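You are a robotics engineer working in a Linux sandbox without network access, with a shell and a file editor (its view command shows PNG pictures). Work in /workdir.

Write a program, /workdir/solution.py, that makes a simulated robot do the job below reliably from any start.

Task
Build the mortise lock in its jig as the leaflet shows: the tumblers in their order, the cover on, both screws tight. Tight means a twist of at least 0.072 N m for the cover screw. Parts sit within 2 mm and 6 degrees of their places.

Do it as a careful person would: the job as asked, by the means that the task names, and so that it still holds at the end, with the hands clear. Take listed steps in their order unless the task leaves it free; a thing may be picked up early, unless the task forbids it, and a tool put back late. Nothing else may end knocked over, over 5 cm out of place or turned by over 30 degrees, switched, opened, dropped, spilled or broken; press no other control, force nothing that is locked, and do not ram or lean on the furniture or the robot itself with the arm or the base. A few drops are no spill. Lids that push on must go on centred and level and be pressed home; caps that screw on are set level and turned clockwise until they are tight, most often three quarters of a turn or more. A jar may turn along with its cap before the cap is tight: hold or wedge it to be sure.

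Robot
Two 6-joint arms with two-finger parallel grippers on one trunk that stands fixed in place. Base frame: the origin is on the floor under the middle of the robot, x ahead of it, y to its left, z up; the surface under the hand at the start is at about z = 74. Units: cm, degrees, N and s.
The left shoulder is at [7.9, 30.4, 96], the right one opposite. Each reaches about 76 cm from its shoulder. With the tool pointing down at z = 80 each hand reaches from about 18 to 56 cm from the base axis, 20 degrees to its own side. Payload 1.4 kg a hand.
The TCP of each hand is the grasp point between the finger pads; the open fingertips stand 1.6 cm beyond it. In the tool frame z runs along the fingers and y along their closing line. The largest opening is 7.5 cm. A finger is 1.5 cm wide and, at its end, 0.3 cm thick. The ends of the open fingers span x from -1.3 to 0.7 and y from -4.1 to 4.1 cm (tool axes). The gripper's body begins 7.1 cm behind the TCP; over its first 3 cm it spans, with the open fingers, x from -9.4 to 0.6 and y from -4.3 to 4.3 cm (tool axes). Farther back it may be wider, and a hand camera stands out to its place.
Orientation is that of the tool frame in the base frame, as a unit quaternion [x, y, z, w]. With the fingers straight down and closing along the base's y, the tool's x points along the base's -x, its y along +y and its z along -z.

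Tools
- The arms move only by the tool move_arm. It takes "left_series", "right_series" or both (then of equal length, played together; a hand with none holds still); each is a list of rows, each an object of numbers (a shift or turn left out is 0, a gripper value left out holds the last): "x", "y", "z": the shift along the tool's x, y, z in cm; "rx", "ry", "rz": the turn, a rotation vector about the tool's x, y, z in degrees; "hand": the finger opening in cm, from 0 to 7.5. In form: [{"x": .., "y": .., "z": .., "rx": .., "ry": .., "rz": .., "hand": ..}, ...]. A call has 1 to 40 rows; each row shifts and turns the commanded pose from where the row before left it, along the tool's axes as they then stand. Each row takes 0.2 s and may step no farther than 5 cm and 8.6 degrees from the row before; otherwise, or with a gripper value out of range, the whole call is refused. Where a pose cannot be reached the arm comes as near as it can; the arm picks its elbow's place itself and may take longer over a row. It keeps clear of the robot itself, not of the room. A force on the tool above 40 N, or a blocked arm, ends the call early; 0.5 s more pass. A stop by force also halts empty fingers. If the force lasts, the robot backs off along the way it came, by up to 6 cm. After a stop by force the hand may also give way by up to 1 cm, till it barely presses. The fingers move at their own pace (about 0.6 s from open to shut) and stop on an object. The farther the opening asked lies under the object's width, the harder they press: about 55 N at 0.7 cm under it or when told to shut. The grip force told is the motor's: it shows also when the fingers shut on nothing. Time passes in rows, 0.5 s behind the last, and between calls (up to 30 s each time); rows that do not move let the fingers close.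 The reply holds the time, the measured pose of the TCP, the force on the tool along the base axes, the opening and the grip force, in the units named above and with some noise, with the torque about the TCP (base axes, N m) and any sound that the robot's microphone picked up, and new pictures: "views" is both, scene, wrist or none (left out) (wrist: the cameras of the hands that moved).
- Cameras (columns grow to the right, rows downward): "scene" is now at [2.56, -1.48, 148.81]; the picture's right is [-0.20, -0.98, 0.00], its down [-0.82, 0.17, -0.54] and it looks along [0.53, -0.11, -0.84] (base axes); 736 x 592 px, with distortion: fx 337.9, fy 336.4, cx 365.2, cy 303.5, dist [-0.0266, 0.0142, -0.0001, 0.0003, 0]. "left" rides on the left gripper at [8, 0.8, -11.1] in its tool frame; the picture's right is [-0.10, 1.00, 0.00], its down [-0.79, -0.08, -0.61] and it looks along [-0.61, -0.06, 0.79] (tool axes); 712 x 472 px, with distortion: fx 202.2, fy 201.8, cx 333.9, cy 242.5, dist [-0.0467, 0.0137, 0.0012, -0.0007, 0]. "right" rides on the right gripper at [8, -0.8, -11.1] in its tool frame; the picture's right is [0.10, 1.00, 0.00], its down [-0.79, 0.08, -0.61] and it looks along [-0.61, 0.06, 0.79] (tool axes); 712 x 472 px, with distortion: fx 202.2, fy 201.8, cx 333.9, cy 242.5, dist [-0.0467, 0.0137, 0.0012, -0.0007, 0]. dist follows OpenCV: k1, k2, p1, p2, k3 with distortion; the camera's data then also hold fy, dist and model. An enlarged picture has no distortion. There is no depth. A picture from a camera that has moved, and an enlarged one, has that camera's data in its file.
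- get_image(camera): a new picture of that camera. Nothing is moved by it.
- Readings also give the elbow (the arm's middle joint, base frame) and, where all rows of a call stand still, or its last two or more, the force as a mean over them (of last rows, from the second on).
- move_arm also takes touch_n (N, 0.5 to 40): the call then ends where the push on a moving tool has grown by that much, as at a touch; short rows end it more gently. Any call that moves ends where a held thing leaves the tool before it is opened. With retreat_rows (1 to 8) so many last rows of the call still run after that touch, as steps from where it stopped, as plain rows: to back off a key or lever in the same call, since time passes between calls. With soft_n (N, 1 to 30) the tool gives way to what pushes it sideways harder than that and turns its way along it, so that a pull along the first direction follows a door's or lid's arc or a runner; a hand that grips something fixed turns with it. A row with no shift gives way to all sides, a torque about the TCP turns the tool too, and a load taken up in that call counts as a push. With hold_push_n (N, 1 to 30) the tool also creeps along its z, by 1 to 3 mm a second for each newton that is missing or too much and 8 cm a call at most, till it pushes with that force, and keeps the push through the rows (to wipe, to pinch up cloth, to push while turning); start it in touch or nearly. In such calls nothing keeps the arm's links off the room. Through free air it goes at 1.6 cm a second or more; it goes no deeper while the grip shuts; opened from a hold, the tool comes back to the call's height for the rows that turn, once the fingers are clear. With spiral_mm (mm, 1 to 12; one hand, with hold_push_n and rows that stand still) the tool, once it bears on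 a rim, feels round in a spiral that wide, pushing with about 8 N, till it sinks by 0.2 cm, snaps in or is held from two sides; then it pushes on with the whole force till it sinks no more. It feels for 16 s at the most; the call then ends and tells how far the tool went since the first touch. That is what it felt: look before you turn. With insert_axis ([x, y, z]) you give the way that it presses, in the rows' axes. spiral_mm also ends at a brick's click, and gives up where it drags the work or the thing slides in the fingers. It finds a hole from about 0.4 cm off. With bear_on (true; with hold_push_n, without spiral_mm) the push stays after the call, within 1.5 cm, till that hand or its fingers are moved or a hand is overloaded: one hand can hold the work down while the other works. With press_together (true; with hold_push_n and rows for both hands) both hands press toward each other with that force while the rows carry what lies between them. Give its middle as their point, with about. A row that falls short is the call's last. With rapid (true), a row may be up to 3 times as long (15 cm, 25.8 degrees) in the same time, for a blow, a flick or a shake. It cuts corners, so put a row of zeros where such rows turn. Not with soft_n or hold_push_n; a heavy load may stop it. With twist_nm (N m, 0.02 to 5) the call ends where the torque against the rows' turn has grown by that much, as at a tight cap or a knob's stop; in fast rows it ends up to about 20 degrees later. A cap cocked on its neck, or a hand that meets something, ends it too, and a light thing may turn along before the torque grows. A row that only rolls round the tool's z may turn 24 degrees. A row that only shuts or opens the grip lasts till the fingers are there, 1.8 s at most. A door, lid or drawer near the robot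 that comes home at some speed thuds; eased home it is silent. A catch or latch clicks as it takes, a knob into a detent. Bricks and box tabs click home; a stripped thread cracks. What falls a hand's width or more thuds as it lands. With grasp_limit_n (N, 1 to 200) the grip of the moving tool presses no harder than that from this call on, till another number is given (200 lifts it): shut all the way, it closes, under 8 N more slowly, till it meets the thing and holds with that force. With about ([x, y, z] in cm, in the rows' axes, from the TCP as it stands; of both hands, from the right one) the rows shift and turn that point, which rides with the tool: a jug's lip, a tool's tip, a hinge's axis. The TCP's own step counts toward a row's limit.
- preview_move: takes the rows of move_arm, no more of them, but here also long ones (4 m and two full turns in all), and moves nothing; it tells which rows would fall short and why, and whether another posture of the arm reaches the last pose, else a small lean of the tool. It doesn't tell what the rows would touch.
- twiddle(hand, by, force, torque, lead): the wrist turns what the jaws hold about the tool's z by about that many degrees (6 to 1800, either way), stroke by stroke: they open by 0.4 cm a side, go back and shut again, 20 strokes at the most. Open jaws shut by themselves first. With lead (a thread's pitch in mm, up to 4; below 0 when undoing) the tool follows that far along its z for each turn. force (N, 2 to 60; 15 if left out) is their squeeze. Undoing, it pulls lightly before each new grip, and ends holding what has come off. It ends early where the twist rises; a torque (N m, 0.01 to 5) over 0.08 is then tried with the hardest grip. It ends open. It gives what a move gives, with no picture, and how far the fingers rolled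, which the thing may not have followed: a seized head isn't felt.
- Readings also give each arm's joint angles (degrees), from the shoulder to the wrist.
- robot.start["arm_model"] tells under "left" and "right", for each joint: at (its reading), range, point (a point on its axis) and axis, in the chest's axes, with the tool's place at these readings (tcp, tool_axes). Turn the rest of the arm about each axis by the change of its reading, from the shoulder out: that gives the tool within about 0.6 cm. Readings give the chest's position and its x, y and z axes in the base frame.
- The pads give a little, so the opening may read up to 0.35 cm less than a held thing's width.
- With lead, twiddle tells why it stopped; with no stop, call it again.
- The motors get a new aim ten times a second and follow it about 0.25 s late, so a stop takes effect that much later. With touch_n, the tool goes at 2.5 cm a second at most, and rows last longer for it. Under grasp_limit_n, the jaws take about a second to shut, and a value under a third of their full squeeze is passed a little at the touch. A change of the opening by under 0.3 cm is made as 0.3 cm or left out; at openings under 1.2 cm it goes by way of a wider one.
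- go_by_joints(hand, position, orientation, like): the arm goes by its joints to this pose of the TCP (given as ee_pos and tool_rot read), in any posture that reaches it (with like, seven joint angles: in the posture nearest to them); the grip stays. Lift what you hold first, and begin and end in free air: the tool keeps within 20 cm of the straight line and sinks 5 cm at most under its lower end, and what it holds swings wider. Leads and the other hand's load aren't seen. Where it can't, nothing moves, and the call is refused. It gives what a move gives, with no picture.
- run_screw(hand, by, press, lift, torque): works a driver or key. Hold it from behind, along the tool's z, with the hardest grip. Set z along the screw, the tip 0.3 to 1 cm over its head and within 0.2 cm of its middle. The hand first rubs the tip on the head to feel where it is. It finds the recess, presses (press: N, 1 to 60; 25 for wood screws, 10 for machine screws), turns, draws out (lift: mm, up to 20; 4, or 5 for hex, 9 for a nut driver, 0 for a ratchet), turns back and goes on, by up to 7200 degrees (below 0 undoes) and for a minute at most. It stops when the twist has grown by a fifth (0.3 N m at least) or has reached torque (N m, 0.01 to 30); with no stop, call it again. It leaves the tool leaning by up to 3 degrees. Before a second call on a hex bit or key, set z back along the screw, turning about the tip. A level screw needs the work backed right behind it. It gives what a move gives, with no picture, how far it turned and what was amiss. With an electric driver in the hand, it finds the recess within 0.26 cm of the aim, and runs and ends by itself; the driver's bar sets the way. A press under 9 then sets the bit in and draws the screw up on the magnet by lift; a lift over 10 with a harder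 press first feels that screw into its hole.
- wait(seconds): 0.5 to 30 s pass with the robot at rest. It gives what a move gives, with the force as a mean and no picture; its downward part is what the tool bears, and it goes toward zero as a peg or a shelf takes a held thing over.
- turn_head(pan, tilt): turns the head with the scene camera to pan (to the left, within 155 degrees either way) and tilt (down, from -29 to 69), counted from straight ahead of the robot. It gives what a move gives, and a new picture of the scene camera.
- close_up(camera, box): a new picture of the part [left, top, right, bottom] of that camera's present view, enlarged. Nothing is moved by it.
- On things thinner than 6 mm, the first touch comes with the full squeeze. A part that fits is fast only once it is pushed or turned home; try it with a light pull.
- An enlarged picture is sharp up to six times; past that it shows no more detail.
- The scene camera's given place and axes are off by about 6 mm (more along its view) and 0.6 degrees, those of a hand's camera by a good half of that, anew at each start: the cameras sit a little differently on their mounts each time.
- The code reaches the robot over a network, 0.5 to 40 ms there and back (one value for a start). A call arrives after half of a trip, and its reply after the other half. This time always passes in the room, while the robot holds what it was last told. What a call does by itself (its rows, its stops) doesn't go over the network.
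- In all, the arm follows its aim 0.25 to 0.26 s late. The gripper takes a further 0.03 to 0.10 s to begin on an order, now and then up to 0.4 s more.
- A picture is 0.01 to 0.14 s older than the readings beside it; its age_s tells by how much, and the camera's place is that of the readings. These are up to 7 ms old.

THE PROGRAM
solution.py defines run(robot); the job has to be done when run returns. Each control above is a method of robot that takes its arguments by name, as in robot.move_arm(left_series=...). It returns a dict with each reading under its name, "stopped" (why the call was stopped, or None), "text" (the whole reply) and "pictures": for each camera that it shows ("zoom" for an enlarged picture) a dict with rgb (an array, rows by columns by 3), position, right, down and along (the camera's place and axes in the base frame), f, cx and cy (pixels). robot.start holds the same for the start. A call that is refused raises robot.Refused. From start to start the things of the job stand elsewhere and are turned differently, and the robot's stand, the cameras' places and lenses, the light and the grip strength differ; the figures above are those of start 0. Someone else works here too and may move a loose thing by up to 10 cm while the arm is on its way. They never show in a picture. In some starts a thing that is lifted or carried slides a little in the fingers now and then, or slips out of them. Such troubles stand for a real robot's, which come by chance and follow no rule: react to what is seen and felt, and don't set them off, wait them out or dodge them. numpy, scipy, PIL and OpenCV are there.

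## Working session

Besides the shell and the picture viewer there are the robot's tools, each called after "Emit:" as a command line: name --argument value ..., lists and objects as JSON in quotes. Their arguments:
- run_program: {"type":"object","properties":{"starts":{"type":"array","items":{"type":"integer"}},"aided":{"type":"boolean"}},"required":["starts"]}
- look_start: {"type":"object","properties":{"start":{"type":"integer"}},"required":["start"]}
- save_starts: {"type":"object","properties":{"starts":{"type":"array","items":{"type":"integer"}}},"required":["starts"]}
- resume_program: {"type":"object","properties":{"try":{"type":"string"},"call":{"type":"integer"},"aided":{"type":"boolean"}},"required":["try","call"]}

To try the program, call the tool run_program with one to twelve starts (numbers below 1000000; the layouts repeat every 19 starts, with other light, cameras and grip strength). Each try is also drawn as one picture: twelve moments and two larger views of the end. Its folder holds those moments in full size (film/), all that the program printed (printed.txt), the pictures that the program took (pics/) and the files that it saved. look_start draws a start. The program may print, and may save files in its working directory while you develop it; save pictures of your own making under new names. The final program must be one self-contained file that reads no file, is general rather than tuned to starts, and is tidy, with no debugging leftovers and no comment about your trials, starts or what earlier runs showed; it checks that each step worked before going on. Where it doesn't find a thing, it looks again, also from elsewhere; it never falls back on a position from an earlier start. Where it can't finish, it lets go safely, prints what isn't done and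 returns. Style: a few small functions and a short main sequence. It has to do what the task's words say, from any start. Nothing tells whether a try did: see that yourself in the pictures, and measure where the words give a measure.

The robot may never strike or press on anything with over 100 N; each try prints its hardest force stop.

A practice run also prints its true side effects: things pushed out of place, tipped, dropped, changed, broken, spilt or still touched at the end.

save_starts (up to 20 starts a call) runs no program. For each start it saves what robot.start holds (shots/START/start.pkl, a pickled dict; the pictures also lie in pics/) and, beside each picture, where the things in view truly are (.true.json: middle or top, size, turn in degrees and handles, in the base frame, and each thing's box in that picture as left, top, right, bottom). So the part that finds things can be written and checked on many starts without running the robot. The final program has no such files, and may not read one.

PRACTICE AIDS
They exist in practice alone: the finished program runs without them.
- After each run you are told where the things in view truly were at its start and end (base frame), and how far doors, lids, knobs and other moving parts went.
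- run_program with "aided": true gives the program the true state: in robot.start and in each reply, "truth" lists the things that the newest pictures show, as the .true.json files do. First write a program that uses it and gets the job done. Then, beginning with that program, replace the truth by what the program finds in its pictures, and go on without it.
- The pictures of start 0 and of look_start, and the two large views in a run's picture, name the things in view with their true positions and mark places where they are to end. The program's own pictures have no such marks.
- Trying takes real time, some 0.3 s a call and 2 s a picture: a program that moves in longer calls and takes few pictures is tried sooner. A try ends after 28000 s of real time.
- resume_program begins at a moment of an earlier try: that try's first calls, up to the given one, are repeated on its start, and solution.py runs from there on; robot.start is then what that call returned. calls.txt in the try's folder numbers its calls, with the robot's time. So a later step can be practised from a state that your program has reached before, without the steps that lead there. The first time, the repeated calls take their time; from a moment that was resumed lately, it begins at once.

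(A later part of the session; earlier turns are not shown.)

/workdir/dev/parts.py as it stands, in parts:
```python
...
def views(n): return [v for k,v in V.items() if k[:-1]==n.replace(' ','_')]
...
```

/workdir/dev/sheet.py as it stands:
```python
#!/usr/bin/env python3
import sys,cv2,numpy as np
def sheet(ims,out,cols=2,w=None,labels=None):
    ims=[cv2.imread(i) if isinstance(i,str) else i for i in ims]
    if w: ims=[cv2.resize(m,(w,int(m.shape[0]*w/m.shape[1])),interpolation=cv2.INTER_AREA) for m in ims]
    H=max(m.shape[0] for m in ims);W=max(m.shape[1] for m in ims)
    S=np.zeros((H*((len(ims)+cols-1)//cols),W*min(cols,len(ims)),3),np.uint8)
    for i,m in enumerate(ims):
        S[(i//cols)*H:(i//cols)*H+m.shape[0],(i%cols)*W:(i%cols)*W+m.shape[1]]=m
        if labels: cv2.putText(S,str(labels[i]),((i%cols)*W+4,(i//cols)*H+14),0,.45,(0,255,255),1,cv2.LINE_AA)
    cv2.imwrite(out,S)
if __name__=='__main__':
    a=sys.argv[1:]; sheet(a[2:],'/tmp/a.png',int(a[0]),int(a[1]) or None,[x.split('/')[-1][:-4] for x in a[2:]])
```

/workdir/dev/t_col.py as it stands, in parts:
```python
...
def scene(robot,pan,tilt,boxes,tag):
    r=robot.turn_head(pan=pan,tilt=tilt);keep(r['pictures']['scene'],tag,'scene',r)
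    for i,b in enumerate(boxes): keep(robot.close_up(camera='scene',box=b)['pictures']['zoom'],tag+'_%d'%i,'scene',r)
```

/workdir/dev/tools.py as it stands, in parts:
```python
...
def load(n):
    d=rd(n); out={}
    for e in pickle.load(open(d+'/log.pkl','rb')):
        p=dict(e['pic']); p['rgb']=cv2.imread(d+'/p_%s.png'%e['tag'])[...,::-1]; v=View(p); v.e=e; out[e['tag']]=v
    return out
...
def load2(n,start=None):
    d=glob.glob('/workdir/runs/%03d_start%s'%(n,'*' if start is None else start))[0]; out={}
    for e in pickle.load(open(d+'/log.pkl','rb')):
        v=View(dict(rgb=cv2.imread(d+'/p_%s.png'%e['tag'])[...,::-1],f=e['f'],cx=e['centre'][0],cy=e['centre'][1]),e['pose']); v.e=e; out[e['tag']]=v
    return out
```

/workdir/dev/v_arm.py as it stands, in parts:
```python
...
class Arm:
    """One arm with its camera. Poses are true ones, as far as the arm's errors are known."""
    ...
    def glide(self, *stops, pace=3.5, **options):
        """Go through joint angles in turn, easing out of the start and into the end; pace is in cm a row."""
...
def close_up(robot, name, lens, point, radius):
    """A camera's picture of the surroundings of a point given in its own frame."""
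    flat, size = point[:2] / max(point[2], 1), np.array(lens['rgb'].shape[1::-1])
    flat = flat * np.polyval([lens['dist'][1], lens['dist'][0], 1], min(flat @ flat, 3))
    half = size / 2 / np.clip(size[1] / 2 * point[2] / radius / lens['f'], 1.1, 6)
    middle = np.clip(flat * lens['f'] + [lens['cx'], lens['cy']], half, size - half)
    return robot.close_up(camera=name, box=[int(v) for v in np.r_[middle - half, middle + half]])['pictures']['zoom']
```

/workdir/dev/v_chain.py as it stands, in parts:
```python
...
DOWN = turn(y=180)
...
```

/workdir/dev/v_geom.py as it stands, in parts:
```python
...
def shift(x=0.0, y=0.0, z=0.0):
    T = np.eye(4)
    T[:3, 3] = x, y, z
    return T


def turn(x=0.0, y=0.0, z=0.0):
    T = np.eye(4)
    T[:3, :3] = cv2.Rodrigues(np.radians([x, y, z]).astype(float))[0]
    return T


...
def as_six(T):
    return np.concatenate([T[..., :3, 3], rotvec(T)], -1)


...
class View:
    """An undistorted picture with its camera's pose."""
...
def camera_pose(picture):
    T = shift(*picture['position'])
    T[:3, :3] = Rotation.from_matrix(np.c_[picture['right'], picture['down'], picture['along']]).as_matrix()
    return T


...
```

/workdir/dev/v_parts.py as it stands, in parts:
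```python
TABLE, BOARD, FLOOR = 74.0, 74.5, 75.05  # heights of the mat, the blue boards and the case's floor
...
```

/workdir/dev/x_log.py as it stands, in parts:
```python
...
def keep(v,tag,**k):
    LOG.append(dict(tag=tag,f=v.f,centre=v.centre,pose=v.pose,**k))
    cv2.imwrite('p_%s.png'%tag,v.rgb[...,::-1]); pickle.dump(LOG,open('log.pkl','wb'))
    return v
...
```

```bash
cd /workdir/dev; cat v_chain.py v_arm.py x_log.py x13.py tools.py mk.py
```

```text
# ---------------------------------------------------------------- kinematics

DOWN = turn(y=180)


def tool_pose(point, yaw, tilt):
    """The tool with a level closing line, its camera behind it as it heads along yaw, its tip tilted forward."""
    return shift(*point) @ turn(z=yaw) @ turn(y=-tilt) @ DOWN


class Chain:
    """An arm's six joints. Every method takes stacks of joint angles or poses as well."""

    def __init__(self, model, chest):
        limits, points, axes = (np.delete(np.array(model[key], float), 2, 0) for key in ('range', 'point', 'axis'))
        self.sense = np.where([1, 0, 0, 0, 1, 1], np.sign(axes[0, 2]), 1)
        self.at = self.angles(model['at'])
        self.low, self.high = np.r_[-110, limits[1:, 0] + [5, 28, 5, 5, 5]], np.r_[110, limits[1:, 1] - 5]
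        self.points, self.axes = points + chest, axes * (self.sense / np.linalg.norm(axes, axis=1))[:, None]
        self.tool = shift(*(np.array(model['tcp']) + chest))
        self.tool[:3, :3] = Rotation.from_matrix(np.array(model['tool_axes']).T).as_matrix()
        self.twists = np.zeros((6, 4, 4))
        self.twists[:, :3, :3] = np.cross(np.eye(3), self.axes[:, None])
        self.twists[:, :3, 3] = np.cross(self.points, self.axes)

    def angles(self, reading):
        """Joint readings, counted the same way round on both arms."""
        middle = np.array([0, 0, 0, 0, 90, 0])
        return middle + self.sense * (np.delete(reading, 2) - middle)

    def links(self, q):
        a = np.radians(q - self.at)[..., None, None]
        M = np.eye(4) + np.sin(a) * self.twists + (1 - np.cos(a)) * (self.twists @ self.twists)
        for i in range(1, 6):
            M[..., i, :, :] = M[..., i - 1, :, :] @ M[..., i, :, :]
        return M

    def pose(self, q):
        return self.links(q)[..., 5, :, :] @ self.tool

    def joints(self, q):
        """The tool's pose, and each joint's axis and a point on it."""
        M = self.links(q)
        axes, points = ((M[..., :3, :3] @ v[..., None])[..., 0] for v in (self.axes, self.points))
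        return M[..., 5, :, :] @ self.tool, axes, points + M[..., :3, 3]

    def torques(self, q):
        """Roughly what the arm's own weight puts on each joint, in N m."""
        T, axes, p = self.joints(q)
        hand = (T @ [-3.5, 0, -11, 1])[..., None, :3]
        middles = np.concatenate([p[..., :1, :], (p[..., 1:4, :] + p[..., 2:5, :]) / 2, p[..., 5:, :], hand], -2)
        masses = np.triu(np.tile([0, 1.4, 1.0, 0.45, 0.4, 0.75], (6, 1)))
        levers = masses @ middles - masses.sum(1)[:, None] * p
        return (axes * np.cross(levers, [0, 0, -0.0981])).sum(-1)

    def solve(self, T, q=None):
        """Joint angles (near q, if given) that give the pose; NaN where it is out of reach."""
        if q is None:
            away = (T @ [-4.4, 0, -16.6, 1])[..., :2] - self.points[0, :2]
            heading = np.degrees(np.arctan2(away[..., 1], away[..., 0]))
            roll = wrap(heading - np.degrees(np.arctan2(-T[..., 0, 1], T[..., 1, 1])))
            q = np.stack(np.broadcast_arrays(heading, 35.0, 95.0, 40.0, 90.0, roll), -1)
        weight = np.array([1, 1, 1, 0.35, 0.35, 0.35])
        for _ in range(24):
            U, axes, points = self.joints(q)
            miss = np.concatenate([(T - U)[..., :3, 3], rotvec(T @ inv(U))], -1) * weight
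            if np.abs(miss).max() < 0.001:
                break
            J = np.concatenate([np.radians(np.cross(axes, U[..., None, :3, 3] - points)), axes], -1) * weight
            step = np.linalg.solve(J @ J.swapaxes(-1, -2) + 1e-4 * np.eye(6), J @ miss[..., None])[..., 0]
            q = np.clip(q + step / np.maximum(1, np.abs(step).max(-1, keepdims=True) / 25), self.low, self.high)
        return np.where(np.abs(miss).max(-1, keepdims=True) < 0.01, q, np.nan)


# ---------------------------------------------------------------- the arms

PLAY = np.array([0.3, 0.8, 0.7, 0.5, 0.3, 0.3])  # how far friction lets each joint trail its command
# What an arm's readings miss: joint offsets, give per N m, the gripper's seat, the shoulder's place.
USUAL_ERRORS = np.r_[np.zeros(6), 0, 0.08, 0.03, 0.45, 0.2, 0, np.zeros(9)]
ERROR_SPREAD = np.r_[np.full(6, 2.0), 0.01, 0.04, 0.05, 0.3, 0.3, 0.01, np.full(3, 0.1), np.full(3, 0.3), 1, 1, 0.2]


class Arm:
    """One arm with its camera. Poses are true ones, as far as the arm's errors are known."""

    def __init__(self, robot, side):
        self.robot, self.side, self.lens = robot, side, robot.start['pictures'][side]
        self.chain = Chain(robot.start['arm_model'][side], np.array(robot.start['chest position']))
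        self.read(robot.start)
        self.command, self.errors, self.fixes = self.q, USUAL_ERRORS, []
        self.eye = inv(self.chain.pose(self.q)) @ camera_pose(self.lens)

    def read(self, reply):
        T = shift(*reply[self.side + '_ee_pos'])
        T[:3, :3] = Rotation.from_quat(reply[self.side + '_tool_rot']).as_matrix()
        coarse = self.chain.angles(reply[self.side + '_joint angles'])
        fine = self.chain.solve(T, coarse)
        self.q = fine if np.isfinite(fine).all() else coarse
        self.width, self.reply = reply[self.side + '_gripper_width'], reply

    def bend(self, q, errors):
        return errors[:6] + errors[6:12] * self.chain.torques(q)

    def tool(self, q=None, errors=None):
        q, errors = self.q if q is None else q, self.errors if errors is None else errors
        return shift(*errors[18:]) @ self.chain.pose(q + self.bend(q, errors)) @ as_pose(errors[12:18])

    def hand(self):
        """The gripper's shapes, placed."""
        T = self.tool()
        return [(FINGERS[0], T @ shift(y=self.width / 2)), (FINGERS[1], T @ shift(y=-self.width / 2)), (PALM, T)]

    def learn(self, seen):
        """Take in that the tool is now seen at this pose, and explain all such sightings by the arm's errors."""
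        self.fixes.append((self.q, inv(seen)))
        q, undo = map(np.array, zip(*self.fixes))

        def misfit(x):
            miss = as_six(undo @ self.tool(q, USUAL_ERRORS + x * ERROR_SPREAD)) / np.repeat([0.08, 0.2], 3)
            return np.r_[(miss / (1 + miss ** 2 / 9) ** 0.25).ravel(), x]
        self.errors = USUAL_ERRORS + least_squares(misfit, (self.errors - USUAL_ERRORS) / ERROR_SPREAD, ftol=1e-4).x * ERROR_SPREAD

    def joints_for(self, T, near=None):
        q = self.chain.solve(shift(*-self.errors[18:]) @ T @ inv(as_pose(self.errors[12:18])), near)
        return q - self.bend(q - self.bend(q, self.errors), self.errors)

    def follow(self, path, hand=None, touching=False, **options):
        """Lead the joints through path, a row for each entry, commanding them ahead by their play."""
        lead, last, rows = np.clip(self.command - self.q, -PLAY, PLAY), self.q, []
        for q in path:
            lead, last = np.clip(lead + 12 * PLAY * (q - last), -PLAY, PLAY), q
            rows += self.rows(self.command, q + lead)
            self.command = q + lead
        if hand is not None:
            rows[0]['hand'] = hand
        for i in range(0, len(rows), 40):
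            self.read(self.robot.move_arm(**{self.side + '_series': rows[i:i + 40]}, **options))
            if self.reply['stopped']:
                self.command = self.q
                return False
        if not touching:
            self.command = self.q + lead
        return True

    def rows(self, a, b):
        step = as_six(inv(self.chain.pose(a)) @ self.chain.pose(b))
        if norm(step[:3]) > 4.8 or norm(step[3:]) > 8.3 or np.abs(b - a).max() > 10:
            return self.rows(a, (a + b) / 2) + self.rows((a + b) / 2, b)
        return [dict(zip(('x', 'y', 'z', 'rx', 'ry', 'rz'), map(float, step)))]

    def glide(self, *stops, pace=3.5, **options):
        """Go through joint angles in turn, easing out of the start and into the end; pace is in cm a row."""
        stops = np.array([self.q, *stops])
        fine = np.vstack([np.linspace(a, b, 12, endpoint=False) for a, b in zip(stops, stops[1:])] + [stops[-1]])
        T = self.chain.pose(fine)
        steps = as_six(inv(T[:-1]) @ T[1:])
        way = np.r_[0, np.cumsum(np.maximum(np.linalg.norm(steps[:, :3], axis=1), np.linalg.norm(steps[:, 3:], axis=1) / 1.8))]
        t = np.linspace(0, 1, int(1.25 * way[-1] / pace) + 3)[1:]
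        t = way[-1] * (t + t * t * (3 - 2 * t)) / 2
        return self.follow([*np.stack([np.interp(t, way, joint) for joint in fine.T], 1), stops[-1]], **options)

    def grip(self, width):
        self.read(self.robot.move_arm(**{self.side + '_series': [{'hand': float(width)}]}))

    def look(self, point, radius):
        """An enlarged picture of what lies within radius of a point."""
        camera = self.tool() @ self.eye
        return View(close_up(self.robot, self.side, self.lens, apply(inv(camera), point), radius), camera)


def close_up(robot, name, lens, point, radius):
    """A camera's picture of the surroundings of a point given in its own frame."""
    flat, size = point[:2] / max(point[2], 1), np.array(lens['rgb'].shape[1::-1])
    flat = flat * np.polyval([lens['dist'][1], lens['dist'][0], 1], min(flat @ flat, 3))
    half = size / 2 / np.clip(size[1] / 2 * point[2] / radius / lens['f'], 1.1, 6)
    middle = np.clip(flat * lens['f'] + [lens['cx'], lens['cy']], half, size - half)
    return robot.close_up(camera=name, box=[int(v) for v in np.r_[middle - half, middle + half]])['pictures']['zoom']


import pickle,time
np.set_printoptions(suppress=True,linewidth=200,precision=2)
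LOG=[]
def keep(v,tag,**k):
    LOG.append(dict(tag=tag,f=v.f,centre=v.centre,pose=v.pose,**k))
    cv2.imwrite('p_%s.png'%tag,v.rgb[...,::-1]); pickle.dump(LOG,open('log.pkl','wb'))
    return v
def state(*arms): return {a.side:dict(q=a.q,tool=a.tool(),width=a.width,errors=a.errors,eye=a.eye) for a in arms}


def scene_look(robot, point, radius):
    away = np.array(point) - [0, 0, 149]
    lens = robot.turn_head(pan=float(np.degrees(np.arctan2(away[1], away[0]))),
                           tilt=float(min(68, np.degrees(np.arctan2(-away[2], norm(away[:2]))))))['pictures']['scene']
    return lens
def run(robot):
    L,R=Arm(robot,'left'),Arm(robot,'right')
    L.glide(np.array([80,0,95,80,90,0.]));R.glide(np.array([-80,0,95,80,90,0.]))
    for j,y in enumerate((36,-6,-48)):
        lens=scene_look(robot,[46,y,74],0)
        if j==1:
            keep(View(lens),'full');keep(View(close_up(robot,'scene',lens,apply(inv(camera_pose(lens)),[60,-12,80]),30)),'mid')
        for i,x in enumerate((31,57)):
            keep(View(close_up(robot,'scene',lens,apply(inv(camera_pose(lens)),[x,y,74]),19)),'t%d%d'%(j,i))
import pickle,json,glob,os,sys,time
from v_geom import *
from sheet import sheet
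np.set_printoptions(suppress=True,linewidth=200,precision=3)
def rd(n): return glob.glob('/workdir/runs/%03d_*'%n)[0]
def load(n):
    d=rd(n); out={}
    for e in pickle.load(open(d+'/log.pkl','rb')):
        p=dict(e['pic']); p['rgb']=cv2.imread(d+'/p_%s.png'%e['tag'])[...,::-1]; v=View(p); v.e=e; out[e['tag']]=v
    return out
def loadpic(f):
    p=json.load(open(f+'.json')); p['rgb']=cv2.imread(f+'.png')[...,::-1]; return View(p)
def rectify(v,T,z,x0,x1,y0,y1,s,grid=1):
    xs=np.arange(x1,x0,-1/s);ys=np.arange(y1,y0,-1/s)
    P=np.stack(np.broadcast_arrays(xs[:,None],ys[None],z),-1)
    im=cv2.remap(v.rgb,v.pixels(apply(T,P)).astype(np.float32),None,cv2.INTER_CUBIC)[...,::-1].copy()
    o=im.copy()
    for x in np.arange(np.ceil(x0/grid)*grid,x1,grid):
        r=int(round((x1-x)*s));cv2.line(o,(0,r),(im.shape[1],r),(0,255,255),1);cv2.putText(im,'%g'%round(x,2),(0,r-2),0,.4,(0,0,255),1)
    for y in np.arange(np.ceil(y0/grid)*grid,y1,grid):
        c=int(round((y1-y)*s));cv2.line(o,(c,0),(c,im.shape[0]),(0,255,255),1);cv2.putText(im,'%g'%round(y,2),(c+2,10),0,.4,(0,0,255),1)
    return cv2.addWeighted(im,.75,o,.25,0)
def overlay(v,items,up=1,crop=None,sp=3):
    im=v.rgb[...,::-1].copy()
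    if up!=1: im=cv2.resize(im,None,fx=up,fy=up,interpolation=cv2.INTER_CUBIC)
    allp=[]
    for k,(S,T) in enumerate(items):
        eye=apply(inv(T),v.pose[:3,3]); P,_=S.edges(eye,sp/up/v.scale(apply(T,S.middle))); px=v.pixels(apply(T,P)); px=px[v.holds(px,0)]; allp.append(px)
        q=np.round((px+.5)*up-.5).astype(int); im[q[:,1],q[:,0]]=[(0,0,255),(0,255,255),(255,0,255),(0,255,0)][k%4]
    if crop is not None and len(allp[0]):
        a=(np.maximum(allp[0].min(0)-crop,0)*up).astype(int);b=((allp[0].max(0)+crop)*up).astype(int); im=im[a[1]:b[1],a[0]:b[0]]
    return im

def match_edges(view, pixels, normals, spread):
    """Offset of the likeliest picture edge from each model edge point, and a weight for it."""
    reach = int(2.5 * spread + 2)
    step = view.steps(pixels, normals, reach)
    left, mid, right = step[:, :-2], step[:, 1:-1], step[:, 2:]
    peak = (mid >= left) & (mid > right)
    offset = np.arange(1 - reach, reach) + (0.5 * (right - left) / np.maximum(2 * mid - left - right, 1e-6)).clip(-1, 1)
    score = peak * mid ** 2 / (mid ** 2 + 25) * mid ** 0.25 / 2 * np.exp(-0.5 * (offset / spread) ** 2)
    best = score.argmax(1)
    rows = np.arange(len(best))
    return offset[rows, best], score[rows, best]


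def load2(n,start=None):
    d=glob.glob('/workdir/runs/%03d_start%s'%(n,'*' if start is None else start))[0]; out={}
    for e in pickle.load(open(d+'/log.pkl','rb')):
        v=View(dict(rgb=cv2.imread(d+'/p_%s.png'%e['tag'])[...,::-1],f=e['f'],cx=e['centre'][0],cy=e['centre'][1]),e['pose']); v.e=e; out[e['tag']]=v
    return out
#!/usr/bin/env python3
import sys
open('/workdir/solution.py','w').write(''.join(open('/workdir/dev/%s.py'%n).read() for n in sys.argv[1:]))
compile(open('/workdir/solution.py').read(),'s','exec')
```

```bash
cd /workdir/dev; ls ../runs/013_start0; python3 sheet.py 3 620 ../runs/013_start0/p_t01.png ../runs/013_start0/p_t11.png ../runs/013_start0/p_t21.png ../runs/013_start0/p_t00.png ../runs/013_start0/p_t10.png ../runs/013_start0/p_t20.png
```

```text
calls.txt
film
film.png
log.pkl
p_full.png
p_mid.png
p_t00.png
p_t01.png
p_t10.png
p_t11.png
p_t20.png
p_t21.png
pics
printed.txt
solution.py
```

View /tmp/a.png

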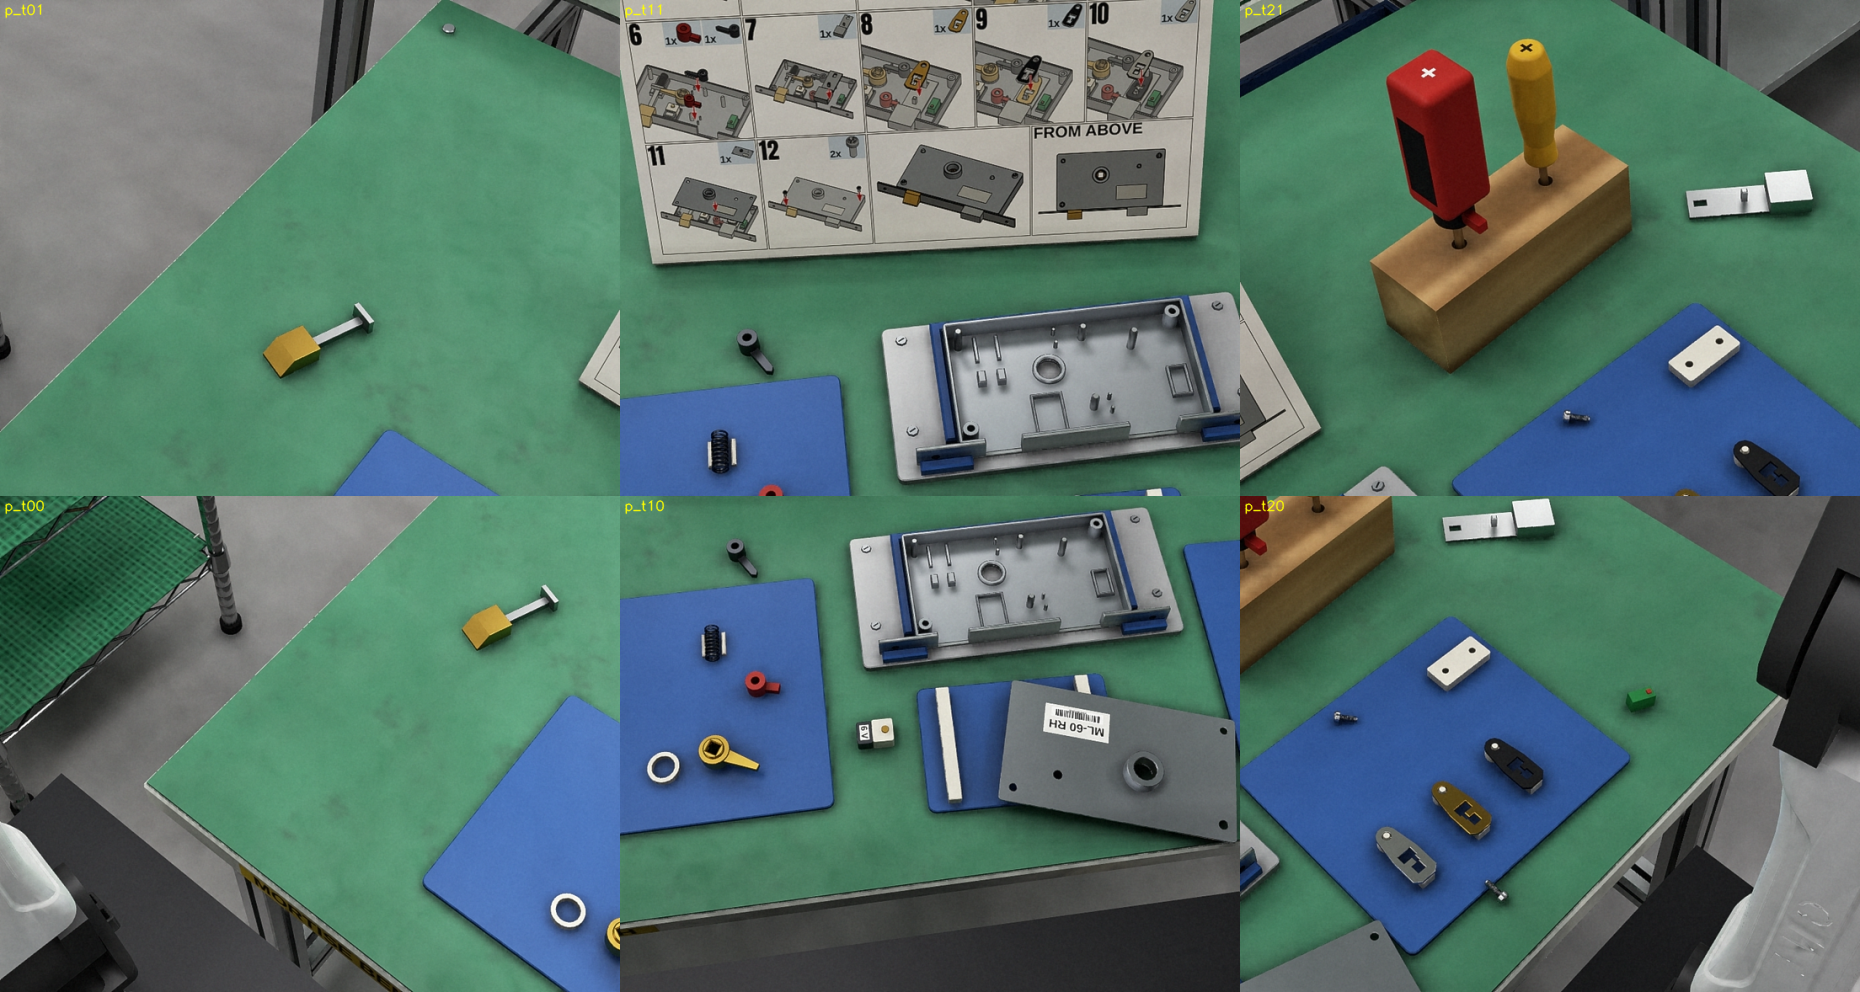

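```bash
cd /workdir/dev; for s in 9 12 3; do d=../runs/013_start$s; python3 sheet.py 3 620 $d/p_t01.png $d/p_t11.png $d/p_t21.png $d/p_t00.png $d/p_t10.png $d/p_t20.png; cp /tmp/a.png /tmp/a$s.png; done; python3 sheet.py 2 736 ../runs/013_start0/p_full.png ../runs/013_start0/p_mid.png ../runs/013_start12/p_full.png ../runs/013_start12/p_mid.png; cat ../runs/013_start0/calls.txt
```

```text
1 4.2 s move_arm
2 8.5 s move_arm
3 10.1 s turn_head
4 10.1 s close_up
5 10.2 s close_up
6 11.8 s turn_head
7 11.8 s close_up
8 11.9 s close_up
9 11.9 s close_up
10 13.4 s turn_head
11 13.5 s close_up
12 13.5 s close_up
```

View /tmp/a12.png

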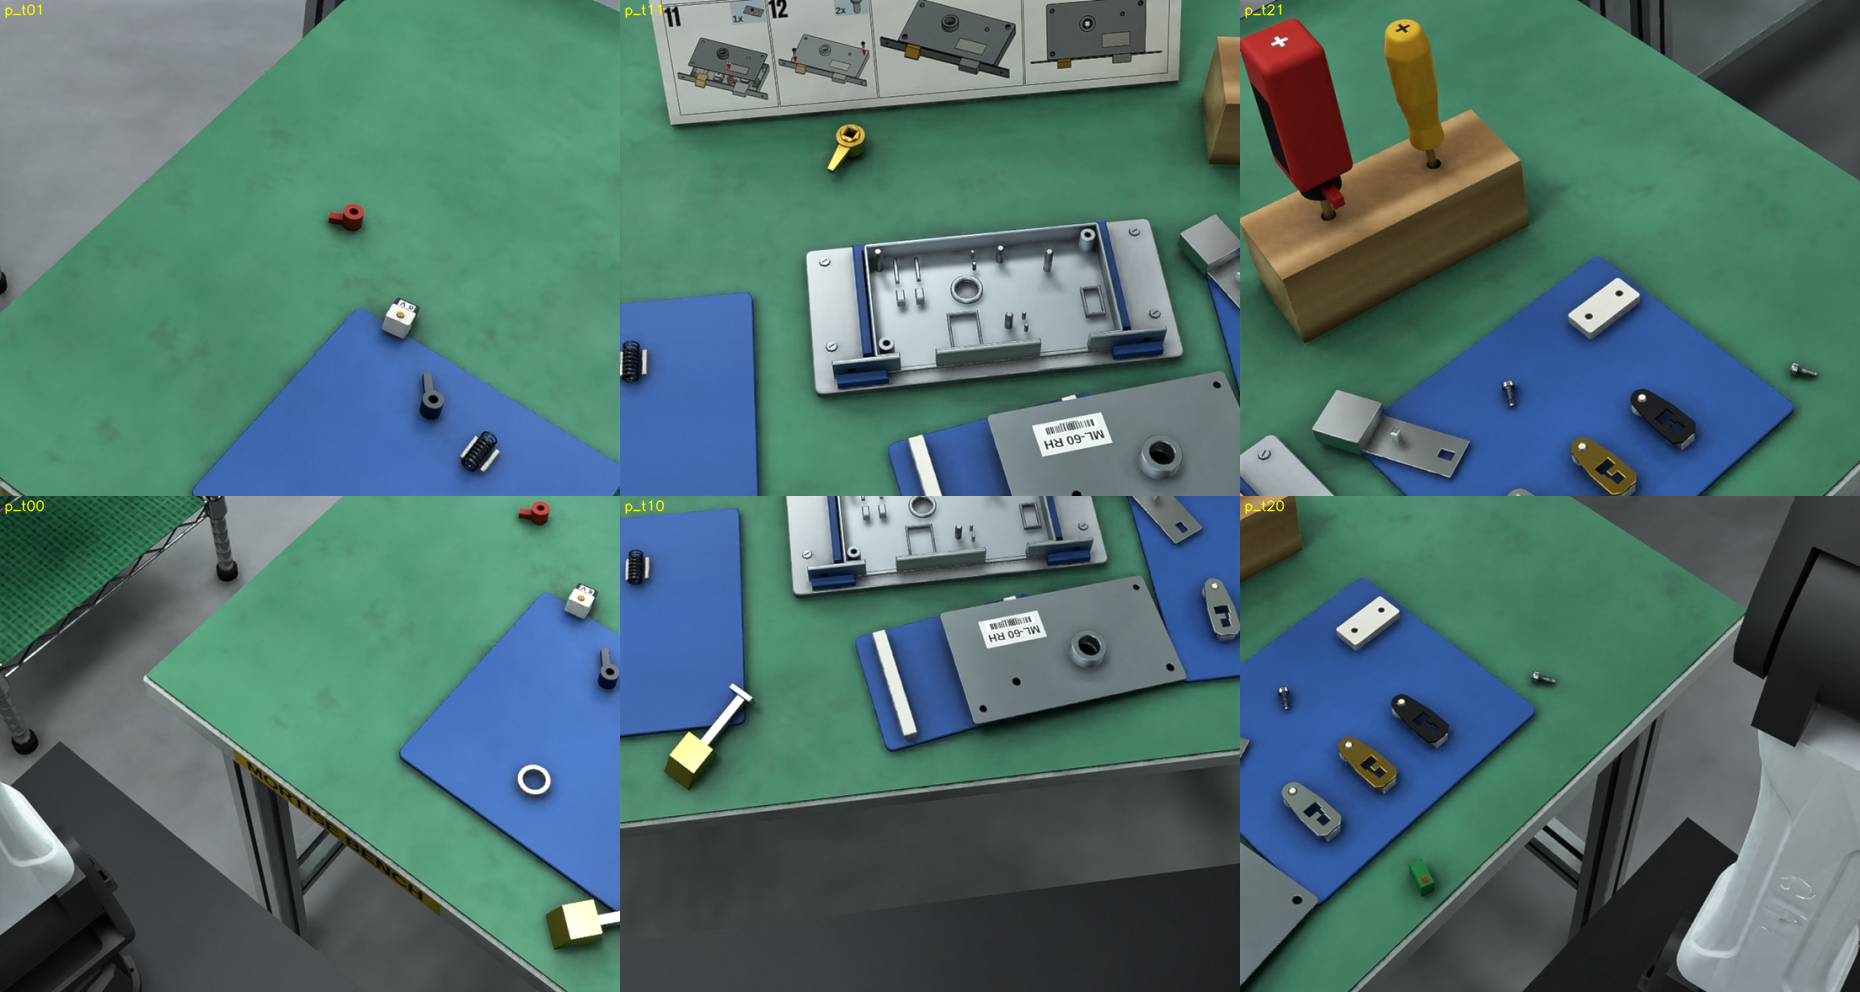

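View /tmp/a.png

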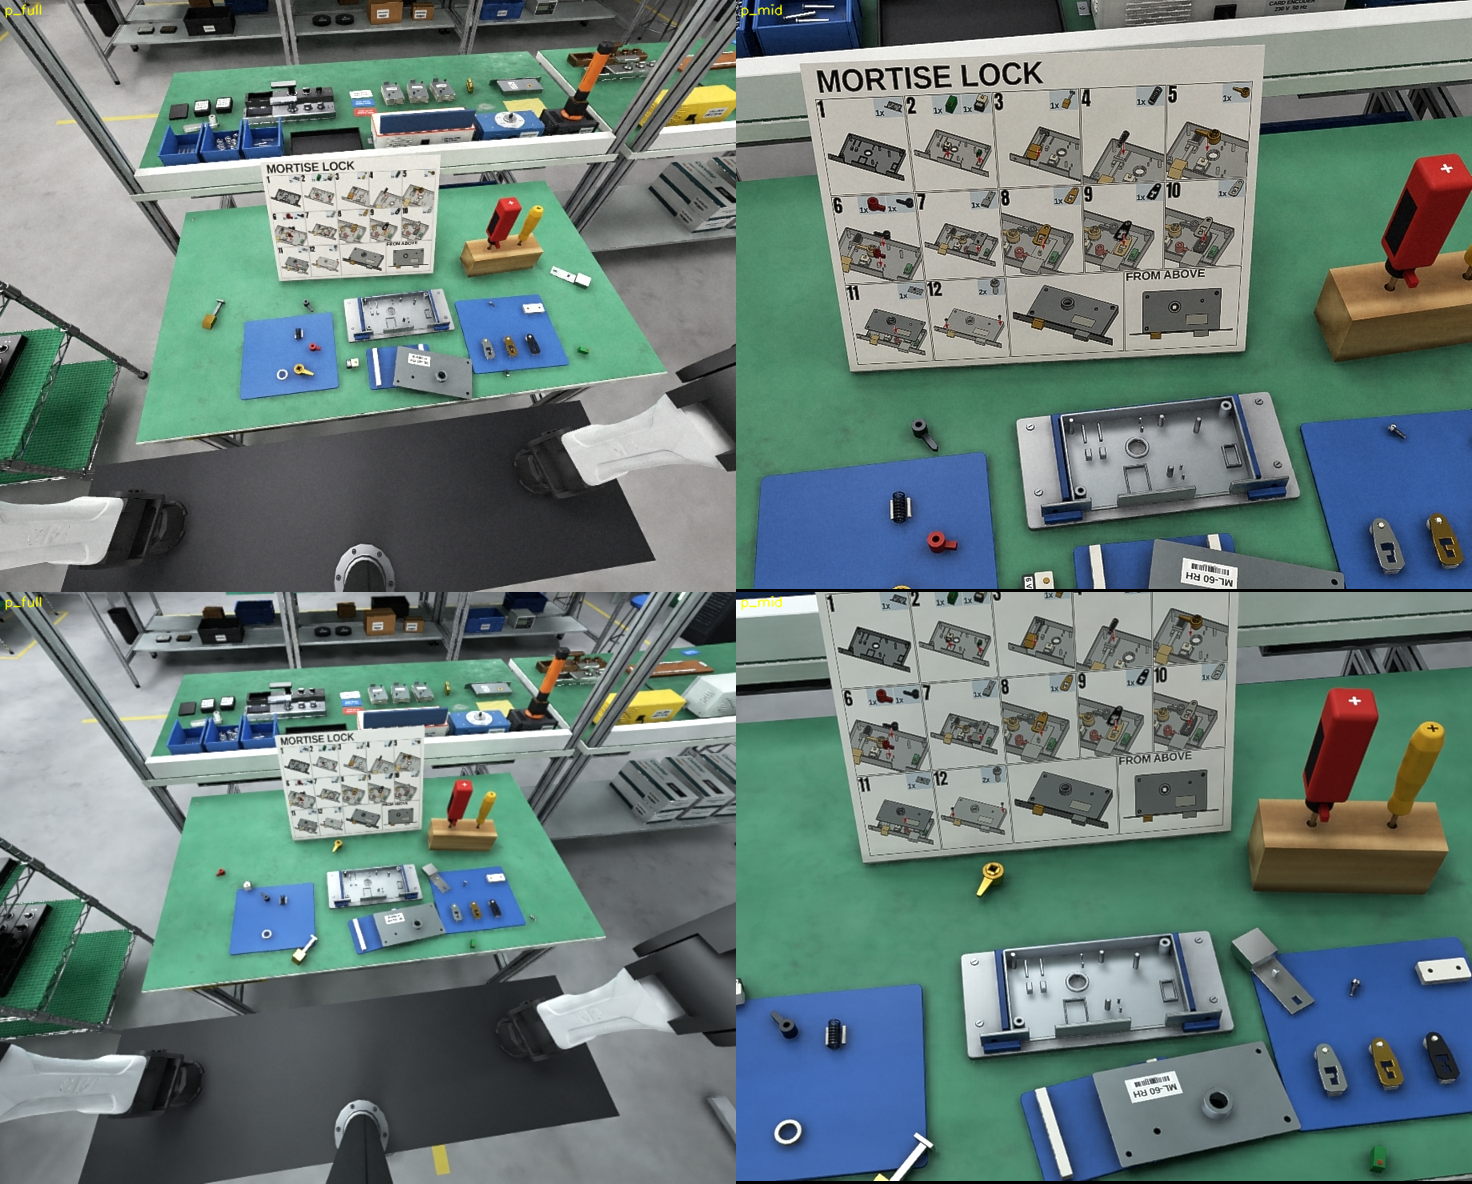

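```bash
cd /workdir/dev; cat > t_a.py <<'E'
from tools import *
V=load2(13,0)
for k,v in V.items(): print(k,round(v.f),v.centre,as_six(v.pose))
import json
for s in range(19):
    j=json.load(open(glob.glob('/workdir/shots/%d/**/*scene.true.json'%s,recursive=True)[0]))
    if s==0: print(str(j)[:1500])
E
python3 t_a.py; ls ../shots | head -50 | tr '\n' ' '; cat ../start0/pics/000_scene.json
```

```text
t00 1312 [470.8  91.8] [   1.61     4.84   149.48  -129.724   63.347  -21.795]
t01 1506 [223.2 343.9] [   1.61     4.84   149.48  -129.727   63.342  -21.795]
full 338 [365.2 303.5] [   2.51    -0.93   148.67  -102.674  117.015  -33.307]
mid 866 [334.9 429.5] [   2.51    -0.93   148.67  -102.668  117.02   -33.307]
t10 1208 [348.9  66.5] [   2.51    -0.93   148.67  -102.668  117.02   -33.307]
t11 1420 [400.6 408.9] [   2.51    -0.93   148.67  -102.668  117.02   -33.307]
t20 1398 [252.2 106.1] [  1.11   -5.93  149.98  -58.072 144.182 -54.679]
t21 1579 [542.9 317.9] [  1.11   -5.93  149.98  -58.07  144.183 -54.679]
{'time_s': 0.0, 'things': [{'name': 'latch bolt', 'centre': [51.6, 31.4, 74.8], 'size': [2.4, 8.1, 1.5], 'yaw': -113.0, 'tilt': 0, 'foot_top_z': [74.0, 75.5], 'box': [185, 316, 208, 348]}, {'name': 'bolt spring', 'centre': [43.0, 10.1, 75.1], 'size': [1.2, 2.8, 1.2], 'yaw': -90.0, 'tilt': 9, 'foot_top_z': [74.4, 75.8], 'box': [281, 339, 287, 352]}, {'name': 'spindle follower', 'centre': [32.8, 8.9, 75.6], 'size': [4.7, 2.3, 2.2], 'yaw': 60.0, 'tilt': 0, 'foot_top_z': [74.5, 76.6], 'box': [281, 376, 302, 388]}, {'name': 'return rocker', 'centre': [50.9, 7.3, 74.7], 'size': [3.7, 1.5, 1.5], 'yaw': 31.0, 'tilt': 0, 'foot_top_z': [74.0, 75.5], 'box': [287, 311, 298, 324]}, {'name': 'throw cam', 'centre': [38.7, 6.2, 75.2], 'size': [2.6, 1.6, 1.5], 'yaw': -104.0, 'tilt':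 0, 'foot_top_z': [74.5, 76.0], 'box': [295, 355, 307, 363]}, {'name': 'clutch motor', 'centre': [33.7, -2.1, 74.7], 'size': [1.8, 2.8, 1.4], 'yaw': 178.0, 'tilt': 0, 'foot_top_z': [74.0, 75.4], 'box': [333, 367, 347, 378]}, {'name': 'deadbolt', 'centre': [51.2, -64.0, 74.8], 'size': [3.4, 9.8, 1.5], 'yaw': -40.0, 'tilt': 0, 'foot_top_z': [74.0, 75.5], 'box': [555, 269, 568, 284]}, {'name': 'brass tumbler', 'centre': [33.0, -39.8, 75.4], 'size': [2.2, 5.2, 0.3], 'yaw': -92.0, 'tilt': 0, 'foot_top_z': [75.3, 75.6], 'box': [489, 334, 503, 354]}, {'name': 'black tumbler', 'centre': [32.8, -45.3, 75.4], 'size': [2.2, 5.2, 0.3], 'yaw': -92.0, 'tilt': 0, 'foot_top_z': [75.3, 75.6], 'box': [509, 331, 524, 350]}, {'name': 
0 1 10 11 12 13 14 15 16 17 18 2 3 4 5 6 7 8 9 {"position": [2.56, -1.48, 148.81], "right": [-0.2036, -0.9791, 0.0], "down": [-0.8221, 0.1709, -0.5432], "along": [0.5318, -0.1106, -0.8396], "f": 337.9, "cx": 365.2, "cy": 303.5, "fy": 336.4, "dist": [-0.0266, 0.0142, -0.0001, 0.0003, 0], "model": "radial", "age_s": 0.017}
```

```bash
cd /workdir/dev; cat > v_scene.py <<'E'


# ---------------------------------------------------------------- finding things

BENCH = 8, 84, -80, 66  # the stretch of x and y that the head searches


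def overhead(views, x0, x1, y0, y1, scale=14):
    """Views from one spot, redrawn as one picture that looks straight down on a stretch of the table."""
    eye = views[0].pose[:3, 3]
    size = int((y1 - y0) * scale), int((x1 - x0) * scale)
    rgb, f, centre = np.zeros((*size[::-1], 3), np.uint8), scale * (eye[2] - TABLE), scale * np.array([y1 - eye[1], x1 - eye[0]])
    pose = shift(*eye) @ turn(z=90) @ DOWN
    for view in views:
        H = lens_matrix(view.f, view.centre) @ (inv(view.pose) @ pose)[:3, :3] @ inv(lens_matrix(f, centre))
        cv2.warpPerspective(view.rgb, H, size, rgb, cv2.INTER_LINEAR | cv2.WARP_INVERSE_MAP, cv2.BORDER_TRANSPARENT)
    return View(dict(rgb=rgb, f=f, cx=centre[0], cy=centre[1]), pose)


def lens_matrix(f, centre):
    return np.array([[f, 0, centre[0]], [0, f, centre[1]], [0, 0, 1]])


def survey(robot, mount=np.eye(4)):
    """The whole bench as the head sees it, put together from eight enlarged pictures."""
    lens = robot.turn_head(pan=-7, tilt=60)['pictures']['scene']
    size = np.array(lens['rgb'].shape[1::-1])
    tile = (size / 3.85).astype(int)
    top = int(lens['cy'] - 0.27 * lens['f'])
    pictures = [robot.close_up(camera='scene', box=[x, y, x + int(tile[0]), y + int(tile[1])])['pictures']['zoom']
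                for y in (top, top + int(tile[1]) - 8) for x in map(int, np.linspace(0, size[0] - tile[0], 4))]
    return overhead([View(p, camera_pose(p) @ mount) for p in pictures], *BENCH), lens
E
cat > x14.py <<'E'

def run(robot):
    L,R=Arm(robot,'left'),Arm(robot,'right')
    L.glide(np.array([80,0,95,80,90,0.]));R.glide(np.array([-80,0,95,80,90,0.]))
    v,lens=survey(robot)
    keep(v,'top');keep(View(lens),'full',dist=lens['dist'])
E
python3 - <<'E'
from v_geom import *
print((turn(z=90)@turn(y=180))[:3,:3].round())
E
python3 mk.py v_geom v_case v_parts v_chain v_arm v_scene x_log x14
```

```text
[[-0. -1.  0.]
 [-1.  0.  0.]
 [-0.  0. -1.]]
```

Emit:
run_program --starts '[19,20]'

```text
start 19: the program ran to its end; ended at 12 s after 11 calls; force stops 0; side effects: none; picture: runs/014_start19/film.png
truly, at the start (base frame, cm): latch bolt middle [51.6, 31.4, 74.8], turned -113.0 degrees; bolt spring middle [43.0, 10.1, 75.1], turned -90.0 degrees; spindle follower middle [32.8, 8.9, 75.6], turned 60.0 degrees; return rocker middle [50.9, 7.3, 74.7], turned 31.0 degrees; throw cam middle [38.7, 6.2, 75.2], turned -104.0 degrees; clutch motor middle [33.7, -2.1, 74.7], turned 178.0 degrees; deadbolt middle [51.2, -63.9, 74.8], turned -40.0 degrees; brass tumbler middle [33.0, -39.8, 75.4], turned -92.0 degrees; black tumbler middle [32.8, -45.3, 75.4], turned -92.0 degrees; steel tumbler middle [33.2, -34.3, 75.4], turned -92.0 degrees; bolt switch middle [29.7, -57.1, 74.7], turned -27.0 degrees; mortise cover middle [29.0, -20.2, 76.1], turned 73.0 degrees; cover screw middle [26.8, -37.0, 74.6], turned -178.0 degrees; cover screw middle [45.1, -39.6, 74.8], turned -82.0 degrees; cover plate rest middle [31.9, -13.0, 74.7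], turned -92.0 degrees; bolt parts board middle [37.2, -41.4, 74.8], turned -92.0 degrees
truly, at the end (base frame, cm): latch bolt middle [51.6, 31.4, 74.8], turned -113.0 degrees; bolt spring middle [43.0, 10.1, 75.1], turned -90.0 degrees; spindle follower middle [32.8, 8.9, 75.6], turned 60.0 degrees; return rocker middle [50.9, 7.3, 74.7], turned 31.0 degrees; throw cam middle [38.7, 6.2, 75.2], turned -104.0 degrees; clutch motor middle [33.7, -2.1, 74.7], turned 178.0 degrees; deadbolt middle [51.2, -63.9, 74.8], turned -40.0 degrees; brass tumbler middle [33.0, -39.8, 75.4], turned -92.0 degrees; black tumbler middle [32.8, -45.3, 75.4], turned -92.0 degrees; steel tumbler middle [33.2, -34.3, 75.4], turned -92.0 degrees; bolt switch middle [29.7, -57.1, 74.7], turned -27.0 degrees; mortise cover middle [29.0, -20.2, 76.1], turned 73.0 degrees; cover screw middle [26.8, -37.0, 74.6], turned -178.0 degrees; cover screw middle [45.1, -39.6, 74.8], turned -82.0 degrees; bolt parts board middle [37.2, -41.4, 74.8], turned -92.0 degrees

start 20: the program ran to its end; ended at 11 s after 11 calls; force stops 0; side effects: none; picture: runs/014_start20/film.png
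truly, at the start (base frame, cm): latch bolt middle [48.7, 18.3, 74.8], turned -23.0 degrees; bolt spring middle [38.0, 20.1, 75.1], turned -90.0 degrees; spindle follower middle [19.9, 17.3, 75.1], turned 12.0 degrees; return rocker middle [27.7, 37.3, 74.7], turned 41.0 degrees; throw cam middle [40.2, 26.3, 75.2], turned -89.0 degrees; clutch motor middle [34.2, 16.3, 75.2], turned -132.0 degrees; deadbolt middle [38.5, -27.8, 75.2], turned 180.0 degrees; brass tumbler middle [28.7, -31.5, 75.4], turned -90.0 degrees; black tumbler middle [28.7, -37.0, 75.4], turned -90.0 degrees; steel tumbler middle [28.7, -26.0, 75.5], turned -90.0 degrees; bolt switch middle [19.3, -36.7, 74.7], turned -123.0 degrees; mortise cover middle [25.6, -16.8, 76.2], turned 112.0 degrees; cover screw middle [29.0, -41.4, 74.9], turned -76.0 degrees; cover screw middle [44.9, -23.7, 74.3], turned -163.0 degrees; electric cross screwdriver middle [54.7, -28.1, 89.9], turned -56.0 degrees; bolt parts board middle [33.0, -33.0, 74.8], turned -90.0 degrees
truly, at the end (base frame, cm): latch bolt middle [48.7, 18.3, 74.8], turned -23.0 degrees; bolt spring middle [38.0, 20.1, 75.1], turned -90.0 degrees; spindle follower middle [19.9, 17.3, 75.1], turned 12.0 degrees; return rocker middle [27.7, 37.3, 74.7], turned 41.0 degrees; throw cam middle [40.2, 26.3, 75.2], turned -89.0 degrees; clutch motor middle [34.2, 16.3, 75.2], turned -132.0 degrees; deadbolt middle [38.5, -27.8, 75.2], turned 180.0 degrees; brass tumbler middle [28.7, -31.5, 75.4], turned -90.0 degrees; black tumbler middle [28.7, -37.0, 75.4], turned -90.0 degrees; steel tumbler middle [28.7, -26.0, 75.5], turned -90.0 degrees; bolt switch middle [19.3, -36.7, 74.7], turned -123.0 degrees; mortise cover middle [25.6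, -16.8, 76.2], turned 112.0 degrees; cover screw middle [29.0, -41.4, 74.9], turned -76.0 degrees; cover screw middle [44.9, -23.7, 74.3], turned -163.0 degrees; bolt parts board middle [33.0, -33.0, 74.8], turned -90.0 degrees
```

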